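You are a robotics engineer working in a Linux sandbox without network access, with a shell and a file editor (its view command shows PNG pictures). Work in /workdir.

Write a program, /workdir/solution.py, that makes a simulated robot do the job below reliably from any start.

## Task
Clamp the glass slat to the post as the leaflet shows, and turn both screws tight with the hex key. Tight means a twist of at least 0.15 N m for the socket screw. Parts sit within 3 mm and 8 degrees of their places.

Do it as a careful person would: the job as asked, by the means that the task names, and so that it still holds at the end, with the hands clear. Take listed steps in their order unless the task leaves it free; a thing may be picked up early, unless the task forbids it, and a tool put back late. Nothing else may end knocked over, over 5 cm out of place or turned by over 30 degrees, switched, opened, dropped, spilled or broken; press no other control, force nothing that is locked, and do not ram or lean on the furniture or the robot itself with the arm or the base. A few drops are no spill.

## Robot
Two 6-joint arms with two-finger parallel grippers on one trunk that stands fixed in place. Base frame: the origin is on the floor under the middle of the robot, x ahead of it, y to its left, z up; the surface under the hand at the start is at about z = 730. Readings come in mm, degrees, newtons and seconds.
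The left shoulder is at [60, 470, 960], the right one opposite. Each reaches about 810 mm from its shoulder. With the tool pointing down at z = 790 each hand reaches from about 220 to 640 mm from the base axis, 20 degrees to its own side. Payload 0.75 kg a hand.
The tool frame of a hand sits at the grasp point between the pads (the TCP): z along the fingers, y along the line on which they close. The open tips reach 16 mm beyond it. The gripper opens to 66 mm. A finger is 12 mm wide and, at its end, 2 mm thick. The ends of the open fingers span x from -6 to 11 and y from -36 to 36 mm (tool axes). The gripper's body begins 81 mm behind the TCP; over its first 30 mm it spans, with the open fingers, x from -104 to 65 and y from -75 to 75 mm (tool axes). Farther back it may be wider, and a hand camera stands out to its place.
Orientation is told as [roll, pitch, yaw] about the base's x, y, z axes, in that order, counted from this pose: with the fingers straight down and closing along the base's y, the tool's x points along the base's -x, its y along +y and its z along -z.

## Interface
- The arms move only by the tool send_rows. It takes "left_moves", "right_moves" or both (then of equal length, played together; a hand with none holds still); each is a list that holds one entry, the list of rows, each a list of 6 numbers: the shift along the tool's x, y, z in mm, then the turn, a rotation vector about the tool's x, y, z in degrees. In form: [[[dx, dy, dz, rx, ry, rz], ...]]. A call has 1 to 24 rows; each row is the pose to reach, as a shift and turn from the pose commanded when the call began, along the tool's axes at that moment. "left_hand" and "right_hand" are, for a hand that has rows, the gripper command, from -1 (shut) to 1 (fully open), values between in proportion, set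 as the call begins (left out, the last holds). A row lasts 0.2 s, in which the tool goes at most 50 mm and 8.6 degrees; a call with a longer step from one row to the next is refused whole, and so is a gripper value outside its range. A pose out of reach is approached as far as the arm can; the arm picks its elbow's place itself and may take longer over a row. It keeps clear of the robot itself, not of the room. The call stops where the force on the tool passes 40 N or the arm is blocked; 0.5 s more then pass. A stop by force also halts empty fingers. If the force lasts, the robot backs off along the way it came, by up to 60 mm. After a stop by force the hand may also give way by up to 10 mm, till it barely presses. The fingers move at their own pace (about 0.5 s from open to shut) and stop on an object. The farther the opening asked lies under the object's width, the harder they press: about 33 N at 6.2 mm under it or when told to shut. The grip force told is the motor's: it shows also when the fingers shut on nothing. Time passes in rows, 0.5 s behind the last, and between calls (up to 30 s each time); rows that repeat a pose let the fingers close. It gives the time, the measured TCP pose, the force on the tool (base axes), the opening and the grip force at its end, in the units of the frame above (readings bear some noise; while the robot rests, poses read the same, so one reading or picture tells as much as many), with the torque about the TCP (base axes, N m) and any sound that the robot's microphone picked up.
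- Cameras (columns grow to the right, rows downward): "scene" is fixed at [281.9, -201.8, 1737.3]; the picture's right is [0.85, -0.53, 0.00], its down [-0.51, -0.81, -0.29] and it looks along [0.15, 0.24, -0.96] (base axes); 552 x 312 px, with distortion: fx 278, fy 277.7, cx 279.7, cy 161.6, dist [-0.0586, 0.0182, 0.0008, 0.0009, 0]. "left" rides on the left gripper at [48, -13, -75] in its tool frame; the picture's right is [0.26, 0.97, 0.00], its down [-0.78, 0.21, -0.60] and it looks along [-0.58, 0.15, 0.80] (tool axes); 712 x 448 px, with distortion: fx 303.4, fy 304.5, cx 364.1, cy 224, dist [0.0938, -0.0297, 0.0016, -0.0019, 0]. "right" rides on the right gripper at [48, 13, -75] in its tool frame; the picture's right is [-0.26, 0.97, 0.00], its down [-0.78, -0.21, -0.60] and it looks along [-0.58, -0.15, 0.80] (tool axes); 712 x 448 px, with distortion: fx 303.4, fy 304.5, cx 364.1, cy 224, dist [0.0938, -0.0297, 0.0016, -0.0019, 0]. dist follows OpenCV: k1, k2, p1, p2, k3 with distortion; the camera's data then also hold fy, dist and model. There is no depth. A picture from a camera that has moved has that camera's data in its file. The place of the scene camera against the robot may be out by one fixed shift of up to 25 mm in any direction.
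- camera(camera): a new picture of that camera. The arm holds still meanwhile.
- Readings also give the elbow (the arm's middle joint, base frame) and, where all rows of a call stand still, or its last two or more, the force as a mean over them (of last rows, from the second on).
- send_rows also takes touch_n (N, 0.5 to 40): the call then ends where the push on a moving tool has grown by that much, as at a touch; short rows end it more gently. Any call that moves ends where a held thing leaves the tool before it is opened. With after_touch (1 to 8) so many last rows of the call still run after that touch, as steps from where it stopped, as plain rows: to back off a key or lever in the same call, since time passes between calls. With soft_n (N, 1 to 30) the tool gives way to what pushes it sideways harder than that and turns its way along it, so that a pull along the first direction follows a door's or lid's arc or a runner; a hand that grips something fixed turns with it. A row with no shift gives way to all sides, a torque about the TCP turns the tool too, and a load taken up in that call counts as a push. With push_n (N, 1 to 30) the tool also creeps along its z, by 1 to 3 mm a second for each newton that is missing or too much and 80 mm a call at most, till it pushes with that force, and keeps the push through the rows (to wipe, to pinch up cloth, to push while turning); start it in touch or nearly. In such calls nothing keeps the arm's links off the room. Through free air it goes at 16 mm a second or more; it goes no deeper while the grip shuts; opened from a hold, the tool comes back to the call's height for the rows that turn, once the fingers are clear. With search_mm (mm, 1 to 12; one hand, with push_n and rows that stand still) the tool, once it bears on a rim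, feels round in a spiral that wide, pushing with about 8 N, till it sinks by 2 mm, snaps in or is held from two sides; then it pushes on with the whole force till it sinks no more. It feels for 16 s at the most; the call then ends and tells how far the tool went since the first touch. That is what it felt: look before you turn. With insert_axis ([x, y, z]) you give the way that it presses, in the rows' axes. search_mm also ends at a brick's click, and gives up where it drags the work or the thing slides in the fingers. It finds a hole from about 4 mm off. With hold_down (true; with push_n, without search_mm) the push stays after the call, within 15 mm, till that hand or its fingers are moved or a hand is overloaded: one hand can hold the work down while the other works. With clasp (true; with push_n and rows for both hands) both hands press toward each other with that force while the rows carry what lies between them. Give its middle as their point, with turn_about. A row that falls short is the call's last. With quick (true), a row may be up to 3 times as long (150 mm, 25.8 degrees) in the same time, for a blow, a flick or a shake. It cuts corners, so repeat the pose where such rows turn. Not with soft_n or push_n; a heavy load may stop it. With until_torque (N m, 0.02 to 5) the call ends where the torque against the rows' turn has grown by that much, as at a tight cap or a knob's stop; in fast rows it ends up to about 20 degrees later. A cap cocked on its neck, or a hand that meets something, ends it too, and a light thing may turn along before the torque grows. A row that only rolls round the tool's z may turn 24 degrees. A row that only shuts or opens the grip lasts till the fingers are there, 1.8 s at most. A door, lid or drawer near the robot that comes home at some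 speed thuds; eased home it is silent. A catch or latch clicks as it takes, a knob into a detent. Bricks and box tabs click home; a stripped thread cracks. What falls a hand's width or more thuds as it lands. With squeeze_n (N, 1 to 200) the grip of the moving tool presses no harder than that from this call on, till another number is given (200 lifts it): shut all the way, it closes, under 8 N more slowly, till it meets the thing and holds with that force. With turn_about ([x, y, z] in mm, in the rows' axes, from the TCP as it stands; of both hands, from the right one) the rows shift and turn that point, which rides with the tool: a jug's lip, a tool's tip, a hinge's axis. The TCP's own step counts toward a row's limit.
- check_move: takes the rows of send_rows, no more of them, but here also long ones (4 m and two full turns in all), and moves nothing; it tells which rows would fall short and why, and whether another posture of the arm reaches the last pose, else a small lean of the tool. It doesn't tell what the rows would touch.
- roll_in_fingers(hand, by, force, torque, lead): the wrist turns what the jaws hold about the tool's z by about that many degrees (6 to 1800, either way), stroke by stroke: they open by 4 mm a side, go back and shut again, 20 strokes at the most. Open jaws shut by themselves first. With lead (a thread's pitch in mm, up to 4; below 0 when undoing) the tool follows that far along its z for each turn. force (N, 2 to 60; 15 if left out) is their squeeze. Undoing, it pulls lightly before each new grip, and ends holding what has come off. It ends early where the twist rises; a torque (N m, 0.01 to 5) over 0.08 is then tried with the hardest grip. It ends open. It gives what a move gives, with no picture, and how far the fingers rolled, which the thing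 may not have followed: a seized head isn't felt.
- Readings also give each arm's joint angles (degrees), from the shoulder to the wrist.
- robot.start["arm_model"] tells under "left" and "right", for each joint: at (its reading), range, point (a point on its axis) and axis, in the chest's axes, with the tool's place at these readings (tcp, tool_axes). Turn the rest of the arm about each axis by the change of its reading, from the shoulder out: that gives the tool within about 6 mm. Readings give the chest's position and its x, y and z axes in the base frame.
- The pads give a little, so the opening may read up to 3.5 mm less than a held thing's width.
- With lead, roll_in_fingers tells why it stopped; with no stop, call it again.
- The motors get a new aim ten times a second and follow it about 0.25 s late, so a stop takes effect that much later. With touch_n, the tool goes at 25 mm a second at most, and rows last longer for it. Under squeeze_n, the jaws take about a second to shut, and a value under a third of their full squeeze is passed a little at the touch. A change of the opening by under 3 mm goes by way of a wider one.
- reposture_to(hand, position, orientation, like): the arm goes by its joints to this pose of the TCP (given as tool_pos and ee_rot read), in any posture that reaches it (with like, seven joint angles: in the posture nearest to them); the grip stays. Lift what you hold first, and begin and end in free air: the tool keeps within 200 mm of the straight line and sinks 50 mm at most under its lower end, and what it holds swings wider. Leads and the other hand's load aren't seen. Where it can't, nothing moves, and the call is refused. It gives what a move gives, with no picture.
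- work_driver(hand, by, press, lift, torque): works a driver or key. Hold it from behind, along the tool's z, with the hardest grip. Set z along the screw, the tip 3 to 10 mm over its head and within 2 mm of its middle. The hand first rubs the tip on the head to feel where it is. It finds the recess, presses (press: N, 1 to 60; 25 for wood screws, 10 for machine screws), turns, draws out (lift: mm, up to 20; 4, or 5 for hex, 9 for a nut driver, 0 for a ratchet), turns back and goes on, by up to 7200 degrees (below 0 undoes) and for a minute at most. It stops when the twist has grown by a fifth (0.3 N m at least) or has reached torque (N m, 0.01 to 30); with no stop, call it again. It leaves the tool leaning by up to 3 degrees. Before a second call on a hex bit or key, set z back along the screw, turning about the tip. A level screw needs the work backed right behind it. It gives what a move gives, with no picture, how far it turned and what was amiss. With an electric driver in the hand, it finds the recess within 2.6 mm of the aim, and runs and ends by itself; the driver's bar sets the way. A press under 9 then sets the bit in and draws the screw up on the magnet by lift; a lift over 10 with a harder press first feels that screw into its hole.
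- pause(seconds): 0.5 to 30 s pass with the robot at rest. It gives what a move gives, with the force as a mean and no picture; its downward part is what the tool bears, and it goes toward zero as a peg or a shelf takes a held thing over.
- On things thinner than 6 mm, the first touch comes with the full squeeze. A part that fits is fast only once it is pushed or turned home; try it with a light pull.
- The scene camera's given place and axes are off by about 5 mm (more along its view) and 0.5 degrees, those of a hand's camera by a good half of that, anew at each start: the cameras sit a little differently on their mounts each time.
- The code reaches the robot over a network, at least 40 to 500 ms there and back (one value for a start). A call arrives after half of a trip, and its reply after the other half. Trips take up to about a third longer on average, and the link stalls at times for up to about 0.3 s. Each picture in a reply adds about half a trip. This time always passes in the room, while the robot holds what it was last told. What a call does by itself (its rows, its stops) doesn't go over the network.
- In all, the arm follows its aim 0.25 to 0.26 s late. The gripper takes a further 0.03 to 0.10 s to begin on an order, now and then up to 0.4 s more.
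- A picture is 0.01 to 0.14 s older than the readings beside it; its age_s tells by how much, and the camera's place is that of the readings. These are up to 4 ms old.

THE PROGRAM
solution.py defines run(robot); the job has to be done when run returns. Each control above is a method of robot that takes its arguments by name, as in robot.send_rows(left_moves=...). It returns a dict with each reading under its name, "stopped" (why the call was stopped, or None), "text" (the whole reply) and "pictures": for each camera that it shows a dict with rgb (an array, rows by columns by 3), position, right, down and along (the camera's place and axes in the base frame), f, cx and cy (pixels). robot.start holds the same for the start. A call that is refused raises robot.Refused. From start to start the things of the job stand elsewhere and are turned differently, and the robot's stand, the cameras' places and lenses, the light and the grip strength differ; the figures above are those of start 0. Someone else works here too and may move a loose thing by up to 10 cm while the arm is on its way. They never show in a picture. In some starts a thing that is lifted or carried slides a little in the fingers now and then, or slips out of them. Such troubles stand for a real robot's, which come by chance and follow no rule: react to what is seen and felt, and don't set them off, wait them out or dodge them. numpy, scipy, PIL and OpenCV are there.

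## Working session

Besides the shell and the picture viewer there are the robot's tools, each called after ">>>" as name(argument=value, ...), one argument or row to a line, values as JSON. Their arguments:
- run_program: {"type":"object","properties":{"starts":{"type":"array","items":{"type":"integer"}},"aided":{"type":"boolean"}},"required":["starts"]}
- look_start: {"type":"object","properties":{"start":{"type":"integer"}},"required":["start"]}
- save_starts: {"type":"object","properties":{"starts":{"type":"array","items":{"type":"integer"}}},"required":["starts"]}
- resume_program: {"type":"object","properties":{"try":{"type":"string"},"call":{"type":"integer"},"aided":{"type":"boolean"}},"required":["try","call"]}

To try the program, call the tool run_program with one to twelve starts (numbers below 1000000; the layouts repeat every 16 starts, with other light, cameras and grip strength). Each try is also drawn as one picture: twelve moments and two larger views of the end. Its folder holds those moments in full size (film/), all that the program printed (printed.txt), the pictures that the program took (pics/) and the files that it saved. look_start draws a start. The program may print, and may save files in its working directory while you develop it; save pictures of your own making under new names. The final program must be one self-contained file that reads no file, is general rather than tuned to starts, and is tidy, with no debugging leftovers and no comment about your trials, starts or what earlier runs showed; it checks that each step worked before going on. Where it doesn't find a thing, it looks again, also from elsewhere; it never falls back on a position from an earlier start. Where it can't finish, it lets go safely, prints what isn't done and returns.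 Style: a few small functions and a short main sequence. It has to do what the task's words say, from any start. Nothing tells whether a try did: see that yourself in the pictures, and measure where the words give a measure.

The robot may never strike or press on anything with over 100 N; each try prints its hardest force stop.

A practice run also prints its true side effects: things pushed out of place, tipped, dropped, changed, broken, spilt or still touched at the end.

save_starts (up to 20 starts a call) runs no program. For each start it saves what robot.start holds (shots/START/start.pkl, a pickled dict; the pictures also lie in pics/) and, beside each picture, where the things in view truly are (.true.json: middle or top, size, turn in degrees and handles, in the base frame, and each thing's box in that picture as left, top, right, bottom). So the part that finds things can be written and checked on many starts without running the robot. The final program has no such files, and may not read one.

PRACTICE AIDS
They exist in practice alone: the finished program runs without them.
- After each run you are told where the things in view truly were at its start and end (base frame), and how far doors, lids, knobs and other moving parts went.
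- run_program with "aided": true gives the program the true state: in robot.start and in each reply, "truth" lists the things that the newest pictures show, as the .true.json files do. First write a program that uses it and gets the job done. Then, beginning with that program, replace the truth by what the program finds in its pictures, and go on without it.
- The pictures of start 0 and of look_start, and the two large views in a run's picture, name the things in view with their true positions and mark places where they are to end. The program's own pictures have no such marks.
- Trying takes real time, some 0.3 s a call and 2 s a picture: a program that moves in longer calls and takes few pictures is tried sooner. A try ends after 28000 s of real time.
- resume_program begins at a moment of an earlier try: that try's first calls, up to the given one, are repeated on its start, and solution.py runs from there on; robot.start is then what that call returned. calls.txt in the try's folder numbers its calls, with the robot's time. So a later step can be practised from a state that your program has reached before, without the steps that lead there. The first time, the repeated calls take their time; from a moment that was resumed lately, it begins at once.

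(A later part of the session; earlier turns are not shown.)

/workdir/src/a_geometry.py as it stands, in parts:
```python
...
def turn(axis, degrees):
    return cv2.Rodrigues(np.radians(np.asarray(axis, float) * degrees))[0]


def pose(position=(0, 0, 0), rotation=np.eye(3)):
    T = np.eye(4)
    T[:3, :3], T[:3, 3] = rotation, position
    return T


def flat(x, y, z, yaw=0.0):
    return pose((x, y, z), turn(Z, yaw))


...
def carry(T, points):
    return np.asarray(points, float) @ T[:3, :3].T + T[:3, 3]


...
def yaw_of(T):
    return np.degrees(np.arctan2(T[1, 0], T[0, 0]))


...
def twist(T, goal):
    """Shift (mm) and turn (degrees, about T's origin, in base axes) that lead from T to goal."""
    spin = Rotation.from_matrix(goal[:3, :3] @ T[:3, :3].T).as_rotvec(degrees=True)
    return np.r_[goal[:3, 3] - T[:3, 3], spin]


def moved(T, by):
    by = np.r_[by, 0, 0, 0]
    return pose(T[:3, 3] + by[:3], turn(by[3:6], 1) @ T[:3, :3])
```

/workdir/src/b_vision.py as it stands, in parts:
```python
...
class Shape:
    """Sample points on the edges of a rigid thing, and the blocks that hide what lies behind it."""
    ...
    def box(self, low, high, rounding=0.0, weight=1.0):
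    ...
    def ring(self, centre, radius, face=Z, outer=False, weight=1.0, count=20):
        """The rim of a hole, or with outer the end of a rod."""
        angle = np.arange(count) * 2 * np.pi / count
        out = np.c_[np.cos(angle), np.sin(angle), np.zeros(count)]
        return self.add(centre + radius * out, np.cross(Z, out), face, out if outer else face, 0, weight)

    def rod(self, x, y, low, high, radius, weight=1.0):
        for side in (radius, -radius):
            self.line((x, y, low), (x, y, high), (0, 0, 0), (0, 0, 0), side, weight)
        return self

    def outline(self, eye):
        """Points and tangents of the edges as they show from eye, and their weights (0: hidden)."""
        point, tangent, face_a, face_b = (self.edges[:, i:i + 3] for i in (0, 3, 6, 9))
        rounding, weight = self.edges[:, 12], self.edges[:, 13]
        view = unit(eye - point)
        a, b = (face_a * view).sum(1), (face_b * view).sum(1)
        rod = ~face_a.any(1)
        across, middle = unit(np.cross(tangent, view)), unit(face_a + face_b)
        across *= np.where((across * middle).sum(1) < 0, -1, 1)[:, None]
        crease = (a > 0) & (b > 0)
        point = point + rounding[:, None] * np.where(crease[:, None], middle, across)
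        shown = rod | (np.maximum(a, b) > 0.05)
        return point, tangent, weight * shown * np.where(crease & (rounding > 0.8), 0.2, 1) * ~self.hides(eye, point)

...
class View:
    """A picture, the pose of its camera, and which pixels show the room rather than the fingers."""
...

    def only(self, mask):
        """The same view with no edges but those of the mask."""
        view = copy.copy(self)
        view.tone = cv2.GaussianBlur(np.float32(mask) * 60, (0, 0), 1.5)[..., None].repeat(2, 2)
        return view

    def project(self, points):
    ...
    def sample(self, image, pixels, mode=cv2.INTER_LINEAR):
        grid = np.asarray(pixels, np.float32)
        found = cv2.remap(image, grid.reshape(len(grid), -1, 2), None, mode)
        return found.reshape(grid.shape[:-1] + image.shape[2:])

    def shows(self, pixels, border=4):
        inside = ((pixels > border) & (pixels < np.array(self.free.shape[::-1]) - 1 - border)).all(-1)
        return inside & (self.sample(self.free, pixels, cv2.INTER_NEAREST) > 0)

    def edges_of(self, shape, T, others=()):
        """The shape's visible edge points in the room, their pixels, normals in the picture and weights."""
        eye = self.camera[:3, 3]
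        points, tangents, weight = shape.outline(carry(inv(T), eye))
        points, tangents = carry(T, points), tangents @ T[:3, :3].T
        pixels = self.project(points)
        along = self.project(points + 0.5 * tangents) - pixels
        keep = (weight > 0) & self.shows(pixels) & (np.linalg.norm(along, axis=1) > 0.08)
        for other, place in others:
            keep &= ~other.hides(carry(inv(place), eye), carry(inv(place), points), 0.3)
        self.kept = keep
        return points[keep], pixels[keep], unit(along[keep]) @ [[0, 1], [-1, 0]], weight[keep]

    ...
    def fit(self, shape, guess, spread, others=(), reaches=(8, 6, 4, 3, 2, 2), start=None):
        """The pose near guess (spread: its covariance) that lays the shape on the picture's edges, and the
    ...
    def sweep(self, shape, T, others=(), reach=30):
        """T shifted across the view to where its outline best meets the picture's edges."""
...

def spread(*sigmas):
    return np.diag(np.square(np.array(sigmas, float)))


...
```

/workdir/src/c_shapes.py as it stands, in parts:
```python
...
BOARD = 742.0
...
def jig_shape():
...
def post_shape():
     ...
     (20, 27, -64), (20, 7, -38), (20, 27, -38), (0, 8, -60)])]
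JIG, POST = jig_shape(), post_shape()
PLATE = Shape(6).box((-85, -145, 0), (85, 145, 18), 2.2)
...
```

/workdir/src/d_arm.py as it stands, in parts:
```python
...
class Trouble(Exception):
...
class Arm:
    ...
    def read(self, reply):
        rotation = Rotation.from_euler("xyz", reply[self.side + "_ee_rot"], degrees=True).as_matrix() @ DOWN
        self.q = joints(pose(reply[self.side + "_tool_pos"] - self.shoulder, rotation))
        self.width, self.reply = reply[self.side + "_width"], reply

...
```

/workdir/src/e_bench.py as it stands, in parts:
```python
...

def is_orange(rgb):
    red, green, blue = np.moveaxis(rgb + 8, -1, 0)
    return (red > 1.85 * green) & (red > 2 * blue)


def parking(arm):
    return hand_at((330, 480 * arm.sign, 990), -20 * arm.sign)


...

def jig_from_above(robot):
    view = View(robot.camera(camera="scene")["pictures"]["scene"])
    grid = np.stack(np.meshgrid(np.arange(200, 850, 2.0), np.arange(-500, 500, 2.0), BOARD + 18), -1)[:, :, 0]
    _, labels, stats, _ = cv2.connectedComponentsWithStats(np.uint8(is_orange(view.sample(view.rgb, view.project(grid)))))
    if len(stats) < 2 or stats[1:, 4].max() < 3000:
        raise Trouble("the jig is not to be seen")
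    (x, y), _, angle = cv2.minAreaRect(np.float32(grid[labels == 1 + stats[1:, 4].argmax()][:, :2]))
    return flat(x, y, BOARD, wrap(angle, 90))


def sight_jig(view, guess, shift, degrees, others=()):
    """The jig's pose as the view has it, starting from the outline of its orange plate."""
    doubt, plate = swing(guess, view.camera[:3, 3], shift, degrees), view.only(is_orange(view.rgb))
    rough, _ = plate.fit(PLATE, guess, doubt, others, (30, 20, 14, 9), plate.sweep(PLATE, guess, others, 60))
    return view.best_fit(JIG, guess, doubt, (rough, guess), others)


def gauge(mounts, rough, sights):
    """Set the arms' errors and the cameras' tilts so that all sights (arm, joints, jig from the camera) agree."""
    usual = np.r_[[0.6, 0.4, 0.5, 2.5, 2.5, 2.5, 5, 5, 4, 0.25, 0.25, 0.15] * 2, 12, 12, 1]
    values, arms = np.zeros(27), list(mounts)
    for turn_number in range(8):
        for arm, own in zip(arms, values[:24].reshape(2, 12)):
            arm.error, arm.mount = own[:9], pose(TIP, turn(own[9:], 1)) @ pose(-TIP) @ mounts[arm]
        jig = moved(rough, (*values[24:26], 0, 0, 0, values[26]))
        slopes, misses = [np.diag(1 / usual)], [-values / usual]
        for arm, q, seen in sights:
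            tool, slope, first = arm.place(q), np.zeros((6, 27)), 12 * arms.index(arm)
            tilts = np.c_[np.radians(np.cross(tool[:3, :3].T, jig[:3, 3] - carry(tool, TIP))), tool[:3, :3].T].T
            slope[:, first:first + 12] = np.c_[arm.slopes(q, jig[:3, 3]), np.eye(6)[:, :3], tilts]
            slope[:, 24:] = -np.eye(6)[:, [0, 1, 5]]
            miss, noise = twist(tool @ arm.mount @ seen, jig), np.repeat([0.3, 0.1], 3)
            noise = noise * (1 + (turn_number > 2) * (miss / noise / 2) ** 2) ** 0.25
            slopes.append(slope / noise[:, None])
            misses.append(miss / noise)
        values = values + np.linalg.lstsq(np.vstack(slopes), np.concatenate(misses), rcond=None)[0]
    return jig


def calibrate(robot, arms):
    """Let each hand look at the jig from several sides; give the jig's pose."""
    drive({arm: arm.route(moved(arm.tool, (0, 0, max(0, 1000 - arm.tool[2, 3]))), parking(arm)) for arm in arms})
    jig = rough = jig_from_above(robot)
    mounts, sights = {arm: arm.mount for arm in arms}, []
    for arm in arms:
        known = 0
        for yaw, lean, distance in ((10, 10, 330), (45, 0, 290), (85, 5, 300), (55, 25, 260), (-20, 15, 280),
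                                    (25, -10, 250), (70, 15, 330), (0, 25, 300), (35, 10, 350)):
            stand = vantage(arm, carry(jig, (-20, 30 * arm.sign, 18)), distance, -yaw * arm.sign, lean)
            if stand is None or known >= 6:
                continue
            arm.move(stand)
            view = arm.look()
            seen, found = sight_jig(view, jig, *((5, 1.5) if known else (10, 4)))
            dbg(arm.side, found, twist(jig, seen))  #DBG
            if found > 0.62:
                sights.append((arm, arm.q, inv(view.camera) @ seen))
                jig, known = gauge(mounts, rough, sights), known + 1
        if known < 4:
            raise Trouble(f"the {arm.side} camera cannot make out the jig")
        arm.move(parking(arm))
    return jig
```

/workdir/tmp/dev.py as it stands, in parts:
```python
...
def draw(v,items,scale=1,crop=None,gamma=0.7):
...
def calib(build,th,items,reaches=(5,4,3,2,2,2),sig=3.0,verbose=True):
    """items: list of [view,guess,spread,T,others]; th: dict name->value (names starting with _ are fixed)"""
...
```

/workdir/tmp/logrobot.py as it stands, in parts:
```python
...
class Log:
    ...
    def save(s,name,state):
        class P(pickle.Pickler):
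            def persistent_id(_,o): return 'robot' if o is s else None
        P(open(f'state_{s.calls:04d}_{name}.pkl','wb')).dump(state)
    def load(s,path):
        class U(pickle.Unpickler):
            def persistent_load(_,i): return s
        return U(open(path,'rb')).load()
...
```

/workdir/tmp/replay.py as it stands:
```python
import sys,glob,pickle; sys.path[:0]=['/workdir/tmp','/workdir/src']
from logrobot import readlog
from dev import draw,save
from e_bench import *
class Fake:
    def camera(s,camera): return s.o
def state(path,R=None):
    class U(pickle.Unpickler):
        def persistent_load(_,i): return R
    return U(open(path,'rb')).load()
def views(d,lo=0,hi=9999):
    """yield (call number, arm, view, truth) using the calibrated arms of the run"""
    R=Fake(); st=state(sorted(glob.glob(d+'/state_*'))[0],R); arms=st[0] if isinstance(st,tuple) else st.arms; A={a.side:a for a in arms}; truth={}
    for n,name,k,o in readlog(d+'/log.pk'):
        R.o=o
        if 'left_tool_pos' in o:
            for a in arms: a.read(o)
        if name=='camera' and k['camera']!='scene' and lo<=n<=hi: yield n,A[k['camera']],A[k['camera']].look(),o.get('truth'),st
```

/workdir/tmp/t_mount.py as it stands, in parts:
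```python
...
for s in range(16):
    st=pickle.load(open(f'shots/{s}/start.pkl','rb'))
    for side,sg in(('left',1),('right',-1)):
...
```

View /workdir/tmp/a.png

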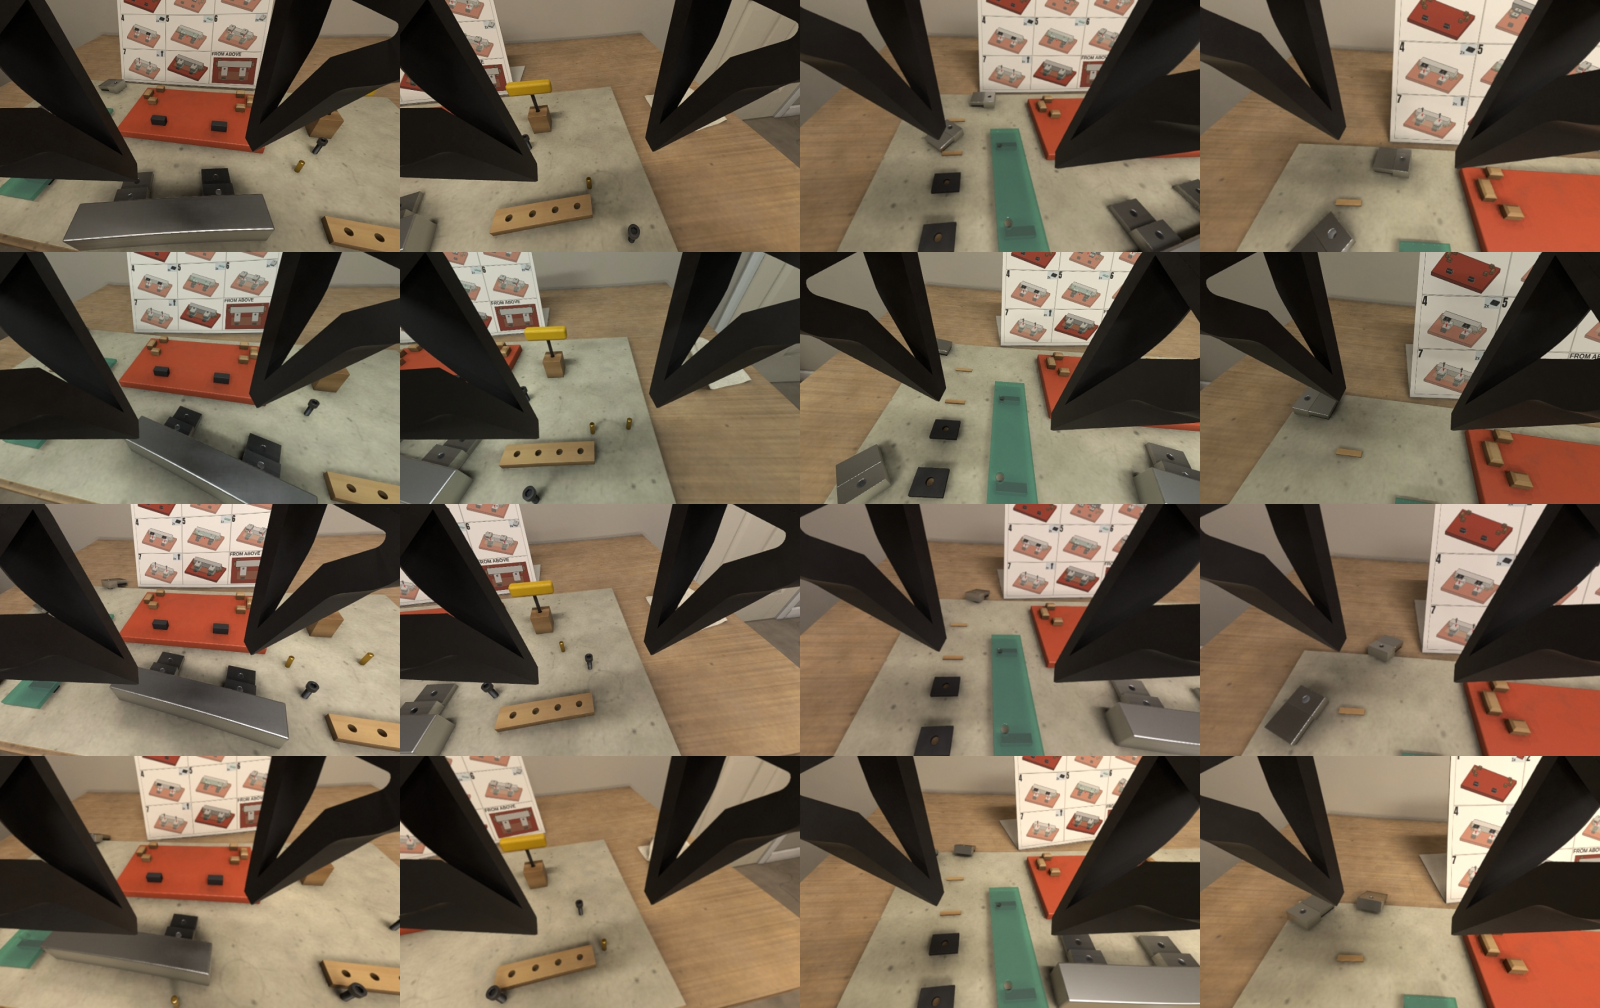

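```bash
cd /workdir; python3 - <<'E'
s=open('/workdir/src/b_vision.py').read()
s=s.replace('''

def spread(*sigmas):''','''
    def creases(self, grain):
        """How plain an edge is near each cell of grain pixels, for eight directions of its normal."""
        dx, dy = (cv2.Sobel(self.tone, cv2.CV_32F, *order, scale=1 / 8) for order in ((1, 0), (0, 1)))
        xx, yy, xy = (dx * dx).mean(2), (dy * dy).mean(2), (dx * dy).mean(2)
        angle, plain = np.arctan2(2 * xy, xx - yy) / 2, self.free * (xx + yy) / (xx + yy + 8)
        maps = [cv2.dilate(plain * np.cos(angle - k * np.pi / 8) ** 8, np.ones((grain + 1, grain + 1))) for k in range(8)]
        return np.array([cv2.blur(np.float32(one), (grain + 1, grain + 1))[::grain, ::grain] for one in maps])

    def scan(self, shape, rests, middle, reach, tint):
        """Rough poses of a shape that lies in one of the rests within reach of middle, the likeliest first."""
        grain, cell = (3 if shape.radius > 60 else 2), max(50, 0.8 * shape.radius)
        creases, found = self.creases(grain), []
        limits = np.array(creases.shape[:0:-1]) - 1
        tint = cv2.blur(np.float32(tint), (3, 3))[::grain, ::grain]
        cells, offsets = (square(half, step) for half, step in ((reach, cell), (cell / 2, grain)))
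        for spot in cells + (*middle[:2], 0):
            origin = spot + (0, 0, rests[0][2, 3])
            here, right, ahead = self.project(origin + np.array([0 * X, X, Y]))
            if np.linalg.norm(origin - self.camera[:3, 3]) > 480 or (abs(here - self.centre) > self.centre + 30).any():
                continue
            slides = np.rint(offsets[:, :2] @ [right - here, ahead - here] / grain).astype(int)[:, None]
            for rest in rests:
                T = moved(rest, spot)
                _, pixels, normals, weight = self.edges_of(shape, T, through=True)
                if len(pixels) > 8:
                    some = slice(None, None, 1 + len(pixels) // 90)
                    bins = np.rint(np.arctan2(normals[some, 1], normals[some, 0]) * 8 / np.pi).astype(int) % 8
                    at, skin = (np.clip(np.rint(p / grain).astype(int) + slides, 0, limits)
                                for p in (pixels[some], self.project(carry(T, shape.skin))))
                    score = creases[bins, at[..., 1], at[..., 0]] @ weight[some] / weight[some].sum()
                    score *= 0.2 + tint[skin[..., 1], skin[..., 0]].mean(1)
                    found.append((score.max(), moved(T, offsets[score.argmax()])))
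        return [T for _, T in sorted(found, key=lambda one: -one[0])]


def square(half, step):
    axis = np.arange(-(half // step), half // step + 1) * step
    return np.stack(np.meshgrid(axis, axis, 0.0), -1).reshape(-1, 3)


def spread(*sigmas):''')
s=s.replace('''def edges_of(self, shape, T, others=()):''','''def edges_of(self, shape, T, others=(), through=False):''')
s=s.replace('''keep = (weight > 0) & self.shows(pixels) & (''','''keep = (weight > 0) & (self.shows(pixels) | through & (pixels[:, 0] != -99)) & (''')
s=s.replace('''    def outline(self, eye):''','''    def done(self, *skin):
        """Finish the shape with some points that show its colour."""
        self.skin, points = np.array(skin, float), self.edges[:, :3]
        self.middle = (points.min(0) + points.max(0)) / 2
        self.radius = np.linalg.norm(points - self.middle, axis=1).max()
        return self

    def outline(self, eye):''')
open('/workdir/src/b_vision.py','w').write(s)
s=open('/workdir/src/c_shapes.py').read()
a=s.index('JIG, POST =')
s=s[:a]+'''JIG = jig_shape().done((0, 0, 18))
POST = post_shape().done((0, -90, 40), (0, 0, 40), (0, 90, 40), (-60, -50, 10), (-60, 50, 10))
PLATE = Shape(6).box((-85, -145, 0), (85, 145, 18), 2.2)
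COVER = (Shape(2.5).box((-13, -22, 0), (12, 22, 20), 0.3).box((-45, -22, 9.7), (-13, 22, 20), 0.3)
         .box((-44, -20, 4.3), (-14, 20, 9.7), weight=0.7).ring((0, 0, 20), 4.45)
         .done((0, -14, 20), (0, 14, 20), (-30, -12, 20), (-30, 12, 20)))
PAD = (Shape(2.5).box((-15, -20, 0), (15, 20, 6)).ring((0, 0, 6), 4.7)
       .done((-9, -13, 6), (9, -13, 6), (-9, 13, 6), (9, 13, 6)))
GLASS = (Shape(4).box((-29, -105, 0), (29, 105, 8)).ring((14.5, -62, 8), 5, weight=2).ring((14.5, 62, 8), 5, weight=2)
         .done(*[(x, y, 8) for x in (-20, 20) for y in (-95, -30, 30, 95)]))
PIN = (Shape(1.5).rod(0, 0, 1.2, 23.8, 3.9).ring((0, 0, 25), 2.85, outer=True, count=12).ring((0, 0, 1), 3.9, -Z, True)
       .done(*[(0, 0, z) for z in (4, 10, 16, 22)]))
SCREW = (Shape(1.5).rod(0, 0, 1, 26, 3.9).rod(0, 0, 26, 34, 6.4).ring((0, 0, 34), 6.3, outer=True)
         .ring((0, 0, 0.8), 3.8, -Z, True).done((0, 0, 4), (0, 0, 12), (0, 0, 20), (3, 3, 30), (-3, -3, 30)))
SCREW.blocks.append((np.array([-5.6, -5.6, 26.3]), np.array([5.6, 5.6, 33.7])))
KEY = Shape(2.5).box((-9, -38, 90), (9, 38, 108), 4).rod(0, 0, 0, 90, 3.2).done((0, -28, 99), (0, 0, 99), (0, 28, 99))
STAND = Shape(3).box((-18, -18, 0), (18, 18, 45)).done((0, 0, 20))


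def is_orange(red, green, blue):
    return (red > 1.85 * green) & (red > 2 * blue)


def is_yellow(red, green, blue):
    return (green > 1.65 * blue) & (green > 0.66 * red)


def is_green(red, green, blue):
    return green > 1.12 * red


def is_dark(red, green, blue):
    return (np.maximum(red, green) < 80) & (red < 1.4 * blue)


def is_grey(red, green, blue):
    return (red < 1.5 * blue) & (green < 1.15 * red)
'''
open('/workdir/src/c_shapes.py','w').write(s)
s=open('/workdir/src/b_vision.py').read()
s=s.replace('''    def only(self, mask):''','''    def tint(self, colour):
        return colour(*np.moveaxis(self.rgb + 8, -1, 0)) & (self.free > 0)

    def only(self, mask):''')
open('/workdir/src/b_vision.py','w').write(s)
s=open('/workdir/src/e_bench.py').read()
a=s.index('def is_orange'); b=s.index('def parking')
s=s[:a]+s[b:]
a=s.index('def jig_from_above'); b=s.index('def sight_jig')
s=s[:a]+'''def rough_jig(view):
    """Where the jig's plate covers the most orange and the least of anything else that is lit; or None."""
    votes = np.where(view.tint(is_orange), 1.0, -0.5 * (view.rgb.max(2) > 90) * view.free).astype(np.float32)
    best, grid = (1500, None), square(440, 4)
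    for yaw in range(-20, 21, 2):
        points = carry(flat(500, 0, BOARD + 18, yaw), grid)
        plan = view.sample(votes, view.project(points).reshape(221, 221, 2))
        score = cv2.boxFilter(plan, -1, (43, 73), normalize=False)
        best = max(best, (score.max() * 3, flat(*points[score.argmax(), :2], BOARD, yaw)), key=lambda one: one[0])
    return best[1]


'''+s[b:]
s=s.replace("view.only(is_orange(view.rgb))","view.only(view.tint(is_orange))")
s=s.replace('''    jig = rough = jig_from_above(robot)
''','''    jig = rough_jig(View(robot.camera(camera="scene")["pictures"]["scene"]))
    if jig is None:
        raise Trouble("the jig is not to be seen")
''')
s=s.replace('''            seen, found = sight_jig(view, jig, *((5, 1.5) if known else (10, 4)))
''','''            seen, found = sight_jig(view, jig, *((5, 1.5) if known else (10, 4)))
            if found < 0.62 and not sights and rough_jig(view) is not None:
                jig = rough_jig(view)
                seen, found = sight_jig(view, jig, 10, 4)
''').replace("gauge(mounts, rough, sights), known","gauge(mounts, jig, sights), known")
s=s.replace("[0.6, 0.4, 0.5, 2.5, 2.5, 2.5, 5, 5, 4, 0.25, 0.25, 0.15] * 2, 12, 12, 1]","[0.6, 0.4, 0.5, 2.5, 2.5, 2.5, 4, 4, 4, 0.25, 0.25, 0.15] * 2, 30, 30, 3]")
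open('/workdir/src/e_bench.py','w').write(s)
E
cat > tmp/t_find.py <<'E'
import sys,time; sys.path[:0]=['/workdir/tmp']
from replay import *
for s in range(16):
    st=pickle.load(open(f'shots/{s}/start.pkl','rb')); j=rough_jig(View(st['pictures']['scene'])); t=[x for x in __import__('json').load(open(f'shots/{s}/pics/000_scene.true.json'))['things'] if 'jig' in x['name']][0]
    print(s,None if j is None else (j[:2,3]-t['centre'][:2],round(yaw_of(j))),end='; ')
print()
tiltc=pose((0,0,1.7),turn(Y,-7.4))
def rests(z,yaws,b=pose()): return [flat(0,0,742+z,y)@b for y in yaws]
K={'post':(POST,rests(0,range(0,360,4)),is_grey),'pin':(PIN,rests(0,[0]),is_yellow),'screw':(SCREW,rests(0,[0]),is_dark),'key':(KEY,rests(0,range(0,180,10)),is_yellow),
   'slat':(GLASS,rests(12,range(0,360,4)),is_green),'pad':(PAD,rests(8,range(0,180,12)),is_dark),'cover':(COVER,rests(0,range(0,360,10),tiltc),is_grey)}
W={30:(['post','pin','screw'],(-170,-30)),32:(['pin','screw'],(-170,-190)),34:(['pin','screw'],(-170,-340)),36:(['key'],(-20,-250)),39:(['slat','pad','cover'],(-130,240)),41:(['pad','cover'],(-100,380)),43:(['cover'],(60,250)),45:(['cover'],(70,380))}
want=sys.argv[1].split(',')
for s in map(int,sys.argv[2].split(',')):
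    V=list(views(f'runs/014_start{s}',29)); truth={}
    for n,a,v,t,st in V:
        for x in t or []: truth[x['name'].split()[-1],tuple(x['centre'])]=x
    jig=st[1]; off=np.r_[jig[:2,3]-[c for k,c in truth if k=='jig'][0][:2],0]
    for n,a,v,t,st in V:
        for k in W[n][0]:
            if k not in want: continue
            S,R,col=K[k]; t0=time.time(); tint=v.tint(col); C=v.scan(S,R,carry(jig,(*W[n][1],0)),150,tint); t1=time.time(); out=[]; tried=[]
            for T in C:
                if any(np.linalg.norm(twist(T,U)[:3])<10 and np.linalg.norm(twist(T,U)[3:])<(25 if S.radius<60 else 6) for U in tried): continue
                tried.append(T); F,q=v.fit(S,T,spread(4,4,*((5,5,5) if k=='cover' else (1.5,.5,.5)),5),reaches=(5,4,3,2,2))
                c=v.sample(np.float32(tint),v.project(carry(F,S.skin))).mean(); vis=len(v.edges_of(S,F)[0])/max(1,len(v.edges_of(S,F,through=True)[0]))
                d=min([np.linalg.norm((carry(F,S.middle)-off-c_)[:2]) for kk,c_ in truth if kk==k]); out.append((q,c,vis,d,yaw_of(F)))
                if len(tried)>=6: break
            print(s,n,k,f'{t1-t0:.1f}s',' | '.join(f'{"**" if d<5 else ""}q{q:.2f} c{c:.1f} v{vis:.1f} d{d:.0f}'+(f' y{y:.0f}' if len(R)>1 else '') for q,c,vis,d,y in sorted(out,reverse=True)[:4] if q>.45 and c>.3))
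E
python3 tmp/t_find.py post,pin,screw,key,slat,pad,cover 2,9,12
```

```text
0 (array([11.,  2.]), 0); 1 (array([ 3., 12.]), 0); 2 (array([ -9., -20.]), 0); 3 (array([1., 6.]), 0); 4 (array([ 1., 14.]), 0); 5 (array([5., 2.]), 0); 6 (array([-15.,   0.]), 0); 7 (array([-9.,  0.]), 0); 8 (array([ 9., -2.]), 0); 9 (array([-15.,  20.]), 0); 10 (array([  3., -12.]), 0); 11 (array([-9.84,  7.4 ]), -2); 12 (array([17., -2.]), 0); 13 (array([9., 0.]), 0); 14 (array([ 13., -14.]), 0); 15 (array([ -1., -12.]), 0); 
2 30 post 3.7s 
2 30 pin 0.3s **q0.88 c1.0 v1.0 d3
2 30 screw 0.3s 
2 32 pin 0.3s **q0.92 c0.8 v1.0 d4 | **q0.88 c1.0 v1.0 d3 | q0.48 c0.3 v1.0 d86
2 32 screw 0.4s **q0.87 c0.7 v1.0 d4
2 34 pin 0.3s q0.91 c1.0 v1.0 d5
2 34 screw 0.3s **q0.81 c1.0 v1.0 d5
2 36 key 1.8s q0.59 c1.0 v1.0 d7 y1 | **q0.51 c1.0 v1.0 d4 y176 | **q0.48 c1.0 v1.0 d4 y6
2 39 slat 3.4s **q0.71 c0.8 v0.8 d2 y90
2 39 pad 1.7s **q0.86 c1.0 v0.6 d2 y0 | **q0.85 c1.0 v1.0 d2 y180 | **q0.84 c1.0 v1.0 d2 y1 | q0.50 c0.5 v0.6 d7 y90
2 39 cover 4.2s q0.47 c1.0 v0.8 d322 y14
2 41 pad 2.1s 
2 41 cover 4.4s **q0.65 c1.0 v1.0 d3 y-41 | q0.45 c1.0 v1.0 d21 y170
2 43 cover 3.4s **q0.59 c1.0 v1.0 d1 y-99
2 45 cover 3.3s **q0.65 c1.0 v0.9 d3 y-100
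9 30 post 2.7s 
9 30 pin 0.2s **q0.90 c0.9 v1.0 d2
9 30 screw 0.2s **q0.90 c0.8 v1.0 d1
9 32 pin 0.2s **q0.90 c0.9 v1.0 d2 | q0.67 c0.6 v1.0 d7
9 32 screw 0.2s **q0.89 c0.5 v1.0 d1 | **q0.88 c0.6 v1.0 d1
9 34 pin 0.2s **q0.90 c1.0 v1.0 d3 | q0.59 c0.8 v1.0 d7
9 34 screw 0.2s **q0.89 c0.6 v1.0 d2 | **q0.87 c0.7 v0.9 d2 | q0.47 c0.4 v0.6 d24
9 36 key 1.2s **q0.57 c1.0 v1.0 d1 y3 | **q0.56 c1.0 v1.0 d1 y178 | **q0.54 c1.0 v1.0 d1 y0
9 39 slat 2.5s **q0.63 c0.8 v0.8 d1 y90
9 39 pad 1.1s **q0.84 c1.0 v1.0 d2 y0 | **q0.84 c1.0 v1.0 d2 y180 | **q0.81 c1.0 v0.6 d2 y180 | **q0.77 c1.0 v0.6 d2 y0
9 39 cover 3.8s 
9 41 pad 1.1s **q0.87 c1.0 v1.0 d3 y-0 | **q0.80 c1.0 v1.0 d3 y179 | q0.45 c0.5 v1.0 d170 y158
9 41 cover 3.4s **q0.56 c1.0 v1.0 d3 y-23
9 43 cover 3.8s **q0.59 c1.0 v1.0 d4 y150
9 45 cover 3.7s **q0.64 c1.0 v0.9 d2 y-22 | q0.57 c0.8 v0.4 d30 y160 | **q0.55 c1.0 v0.9 d1 y160
12 30 post 3.3s 
12 30 pin 0.3s 
12 30 screw 0.3s 
12 32 pin 0.3s **q0.80 c1.0 v1.0 d4
12 32 screw 0.3s q0.74 c1.0 v1.0 d5 | **q0.67 c0.7 v0.9 d2
12 34 pin 0.3s q0.80 c1.0 v1.0 d6
12 34 screw 0.3s q0.83 c0.6 v1.0 d7 | **q0.72 c0.7 v1.0 d5
12 36 key 1.7s q0.58 c1.0 v1.0 d6 y-0 | q0.57 c1.0 v1.0 d6 y0 | q0.56 c1.0 v1.0 d6 y179
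12 39 slat 2.4s **q0.68 c0.8 v0.8 d3 y90
12 39 pad 1.1s **q0.84 c1.0 v1.0 d4 y0 | **q0.83 c1.0 v1.0 d4 y179 | **q0.82 c0.5 v0.5 d3 y-0
12 39 cover 3.4s q0.48 c1.0 v1.0 d225 y1
12 41 pad 1.4s **q0.86 c0.5 v0.3 d3 y-0 | **q0.86 c1.0 v1.0 d4 y179 | **q0.85 c1.0 v1.0 d4 y-0 | q0.67 c0.5 v0.2 d6 y89
12 41 cover 4.2s 
12 43 cover 3.5s **q0.53 c1.0 v0.9 d4 y153
12 45 cover 4.0s **q0.51 c1.0 v1.0 d4 y152
```

```bash
cd /workdir; python3 - <<'E'
s=open('/workdir/src/b_vision.py').read()
a=s.index('    def scan(self'); b=s.index('def square')
s=s[:a]+'''    def scan(self, shape, rests, middle, reach, tint):
        """Rough poses of a shape that lies in one of the rests within reach of middle, the likeliest first."""
        grain = int(np.clip(shape.radius / 12, 2, 6))
        creases, tint, found = self.creases(grain), cv2.blur(np.float32(tint), (3, 3))[::grain, ::grain], []
        offsets = square(5 * grain + 15, 1.3 * grain)

        def cells(points):
            at = np.rint(self.project(points + offsets[:, None]) / grain).astype(int)
            return np.clip(at[..., 1], 0, len(tint) - 1), np.clip(at[..., 0], 0, tint.shape[1] - 1)

        for spot in square(reach, 10 * grain + 30) + (*middle[:2], 0):
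            origin = spot + (0, 0, rests[0][2, 3])
            if np.linalg.norm(origin - self.camera[:3, 3]) > 480 or (abs(self.project(origin) - self.centre) > self.centre + 30).any():
                continue
            for rest in rests:
                T = moved(rest, spot)
                points, _, normals, weight = self.edges_of(shape, T, through=True)
                if len(points) > 8:
                    points, normals, weight = (v[::1 + len(v) // 70] for v in (points, normals, weight))
                    bins = np.rint(np.arctan2(normals[:, 1], normals[:, 0]) * 8 / np.pi).astype(int) % 8
                    score = creases[(bins, *cells(points))] @ weight / weight.sum()
                    score *= 0.2 + tint[cells(carry(T, shape.skin))].mean(1)
                    found.append((score.max(), moved(T, offsets[score.argmax()])))
        return [T for _, T in sorted(found, key=lambda one: -one[0])]


'''+s[b:]
s=s.replace("angle, plain = np.arctan2(2 * xy, xx - yy) / 2, self.free * (xx + yy) / (xx + yy + 8)","angle, plain = np.arctan2(2 * xy, xx - yy) / 2, self.free * (xx + yy) / (xx + yy + 6)\n        plain[[0, -1]] = plain[:, [0, -1]] = 0")
open('/workdir/src/b_vision.py','w').write(s)
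s=open('/workdir/tmp/t_find.py').read()
s=s.replace("for s in range(16):","IM=[]\nfor s in range(0):").replace("reaches=(5,4,3,2,2)","reaches=(10,7,5,4,3,2,2)[0 if S.radius>60 else 2:]").replace("yaw_of(F)))","yaw_of(F),F))").replace("for q,c,vis,d,y in sorted(out,reverse=True)[:4] if q>.45 and c>.3))","""for q,c,vis,d,y,_ in sorted(out,key=lambda o:-o[0])[:4] if q>.35 and c>.3))
            if out and max(o[0] for o in out)>.45:
                F=max(out,key=lambda o:o[0])[-1]; p=v.project(carry(F,S.middle)).astype(int); r=200 if S.radius>60 else 50; p=np.clip(p,r,(712-r,448-r)); IM.append(cv2.resize(draw(v,[(S,F)],4 if r==50 else 1,(p[0]-r,p[1]-r,p[0]+r,p[1]+r)),(400,400)))
save(IM[:16],4)""")
open('/workdir/tmp/t_find.py','w').write(s)
E
python3 tmp/t_find.py post,key,cover 2,9,12
```

```text
2 30 post 2.9s **q0.71 c1.0 v0.9 d2 y-167 | q0.37 c1.0 v0.9 d8 y-171 | q0.37 c1.0 v0.9 d7 y-163
2 36 key 0.7s q0.56 c1.0 v1.0 d6 y2 | q0.55 c1.0 v1.0 d6 y178 | q0.53 c1.0 v1.0 d6 y2 | **q0.38 c1.0 v1.0 d1 y161
2 39 cover 2.5s q0.45 c1.0 v1.0 d81 y1 | q0.43 c1.0 v0.7 d159 y1 | q0.39 c1.0 v1.0 d127 y1 | q0.38 c1.0 v0.9 d19 y-126
2 41 cover 2.8s **q0.65 c1.0 v1.0 d3 y-41 | q0.49 c1.0 v1.0 d82 y179 | q0.47 c1.0 v1.0 d6 y142 | q0.35 c1.0 v1.0 d11 y51
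2 43 cover 2.6s **q0.59 c1.0 v1.0 d1 y-99 | q0.43 c0.8 v1.0 d140 y144 | q0.39 c0.9 v1.0 d129 y-120 | q0.36 c1.0 v1.0 d136 y159
2 45 cover 3.2s **q0.63 c1.0 v0.9 d3 y-99 | q0.41 c1.0 v1.0 d33 y81 | q0.36 c1.0 v1.0 d19 y170
9 30 post 3.0s **q0.81 c0.8 v1.0 d1 y173 | **q0.41 c0.8 v1.0 d3 y175
9 36 key 0.7s **q0.57 c1.0 v1.0 d1 y3 | **q0.56 c1.0 v1.0 d0 y2 | **q0.54 c1.0 v1.0 d2 y180 | q0.36 c1.0 v1.0 d5 y163
9 39 cover 2.9s q0.49 c1.0 v1.0 d148 y2 | q0.42 c1.0 v0.8 d213 y1 | q0.40 c1.0 v0.8 d210 y-177 | q0.40 c1.0 v1.0 d147 y-178
9 41 cover 2.6s **q0.51 c1.0 v1.0 d4 y-23 | q0.43 c1.0 v1.0 d146 y0 | **q0.42 c1.0 v1.0 d4 y161 | q0.39 c1.0 v1.0 d31 y169
9 43 cover 2.6s **q0.67 c1.0 v1.0 d3 y-21 | **q0.59 c1.0 v1.0 d4 y150 | q0.39 c0.8 v1.0 d155 y145
9 45 cover 2.5s **q0.62 c1.0 v0.9 d3 y-22 | **q0.56 c1.0 v0.9 d1 y160 | q0.40 c1.0 v1.0 d27 y158
12 30 post 3.0s **q0.66 c0.8 v0.6 d4 y176 | **q0.66 c0.8 v0.6 d4 y176
12 36 key 0.6s q0.63 c1.0 v1.0 d6 y0 | q0.62 c1.0 v1.0 d7 y-0 | **q0.36 c1.0 v1.0 d0 y167
12 39 cover 2.7s q0.45 c1.0 v1.0 d220 y-1 | q0.41 c1.0 v0.9 d331 y176 | q0.35 c1.0 v1.0 d355 y90
12 41 cover 2.8s q0.40 c1.0 v1.0 d221 y179 | q0.39 c1.0 v1.0 d251 y179 | q0.39 c1.0 v1.0 d222 y0 | q0.39 c0.5 v0.7 d292 y-0
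12 43 cover 2.6s q0.38 c0.8 v0.8 d180 y166
12 45 cover 2.4s **q0.51 c1.0 v1.0 d5 y152 | q0.37 c1.0 v0.8 d25 y161
```

View /workdir/tmp/a.png

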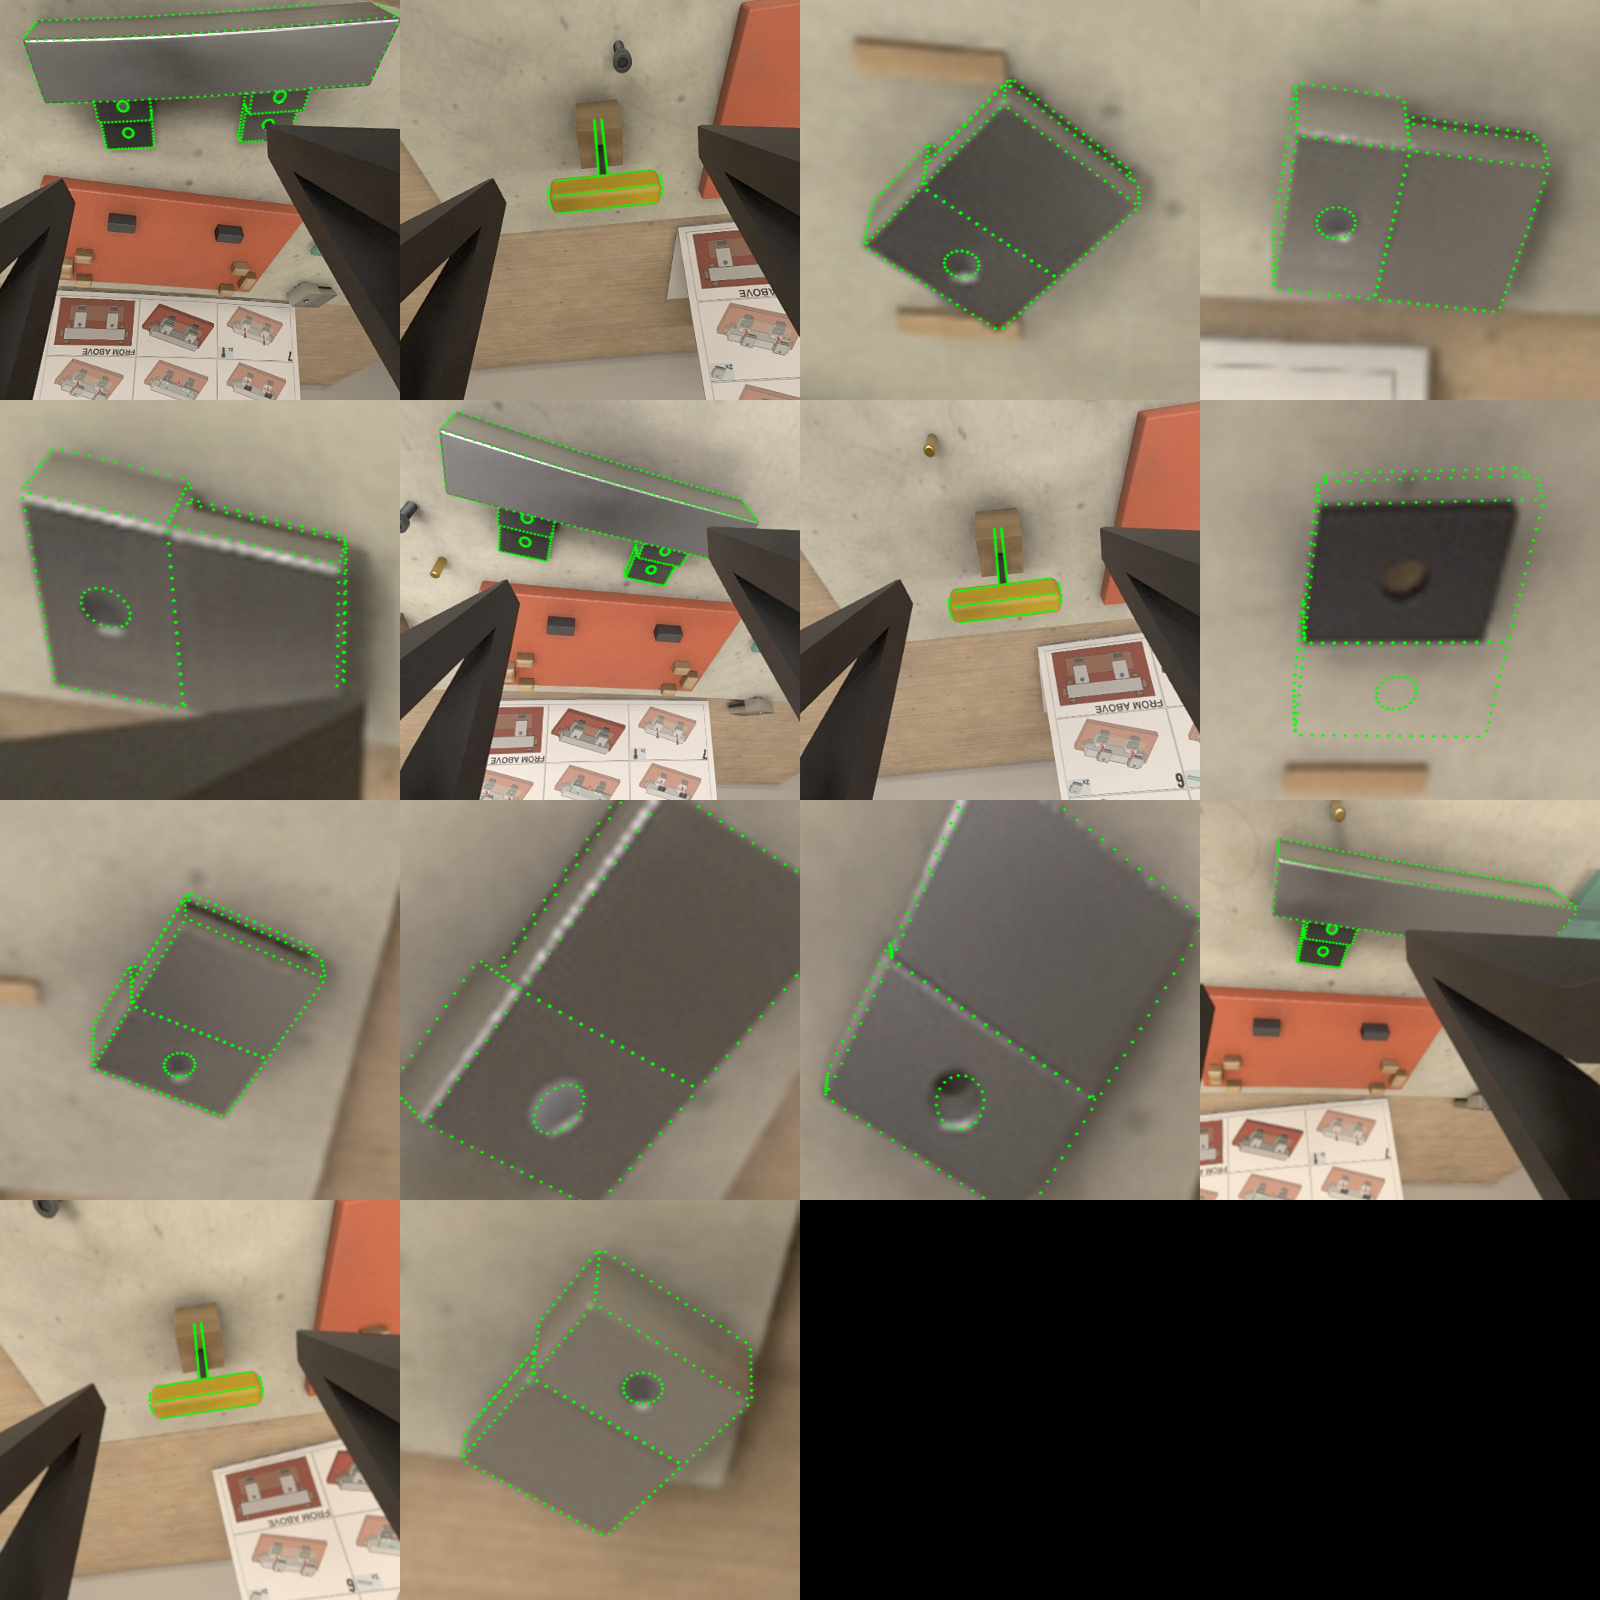

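```bash
cd /workdir; cat > tmp/t_rack.py <<'E'
import sys,time; sys.path[:0]=['/workdir/tmp']
from replay import *
from dev import calib
def build(t):
    S=Shape(4).box((-t['w'],-t['l'],0),(t['w'],t['l'],t['h']))
    for k in (-1.5,-.5,.5,1.5): S.ring((0,k*t['p'],t['h']),t['r'])
    return S
th=dict(w=15,l=62,h=12,p=26,r=5); items=[]
for s in (2,6,9,12,14):
    for n,a,v,t,st in views(f'runs/014_start{s}',32,34):
        G=st[1]@flat(-183,-300,0); S=build(th); T=v.sweep(S,G,reach=20); T,q=v.fit(S,G,spread(9,9,.5,.2,.2,2),start=T); items.append([v,G,spread(9,9,.5,.2,.2,2),T,()]); 
th=calib(build,th,items,(8,6,5,4,3,2,2)); print([twist(i[1],i[3])[:3] for i in items])
save([draw(i[0],[(build(th),i[3])],1,(0,0,712,250)) for i in items[:4]],2)
E
python3 tmp/t_rack.py
```

```text
{'w': 14.1, 'l': 63.06, 'h': 11.02, 'p': 25.95, 'r': 4.25} median 0.117 sd [0.05 0.27 0.18 0.09 0.07]
[array([-13.65,   9.98,  -0.03]), array([-17.04, -15.13,  -0.08]), array([-12.42,   8.41,  -0.05]), array([-13.92, -12.66,  -0.08]), array([-11.62,   7.02,  -0.01]), array([-11.85,   0.38,   0.01]), array([-11.48,   0.42,   0.02]), array([-13.79,  -7.32,   0.09]), array([-12.04, -11.99,  -0.  ]), array([-15.1 ,  -6.44,   0.02])]
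```

View /workdir/tmp/a.png

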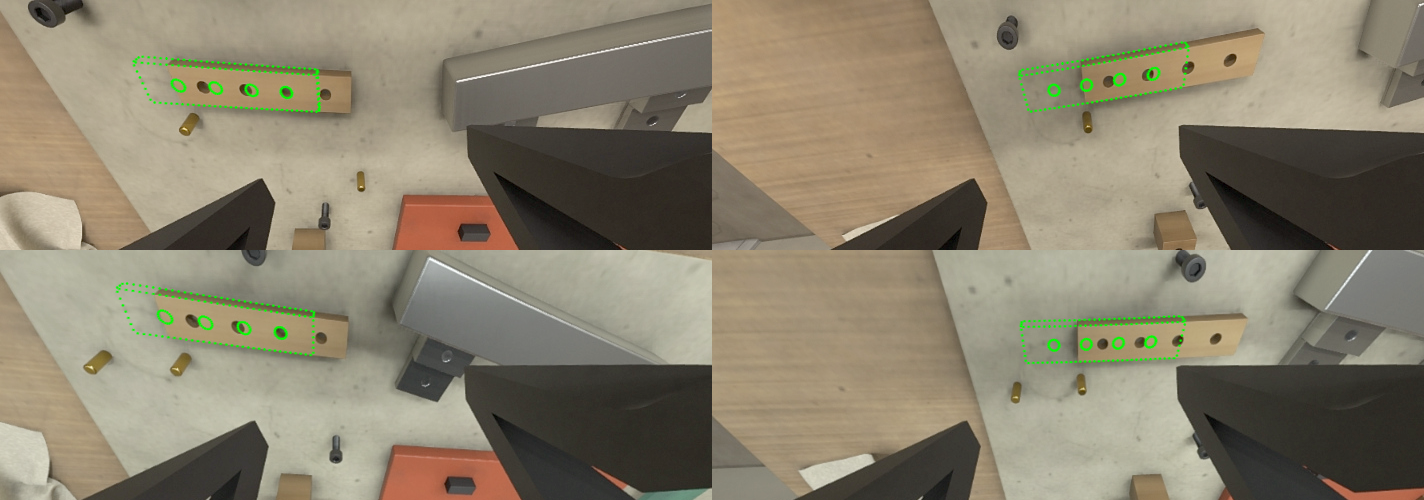

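```bash
cd /workdir; sed -i 's/flat(-183,-300,0)/flat(-196,-265,0)/; s/th=dict(w=15,l=62,h=12,p=26,r=5)/th=dict(w=14,l=65,h=11,p=30,r=4.5)/' tmp/t_rack.py; python3 tmp/t_rack.py
```

```text
{'w': 14.1, 'l': 65.27, 'h': 11.13, 'p': 30.22, 'r': 4.15} median 0.123 sd [0.04 0.1  0.15 0.05 0.03]
[array([-0.72, -1.23, -0.06]), array([-4.32, -0.42, -0.23]), array([ 0.68, -2.75, -0.26]), array([-0.94, -2.08, -0.1 ]), array([ 1.47, -4.18, -0.14]), array([ 1.15, -2.23,  0.03]), array([ 1.47, -2.4 ,  0.14]), array([-0.85, -1.57,  0.25]), array([ 0.84, -1.31,  0.18]), array([-2.21, -0.74,  0.08])]
```

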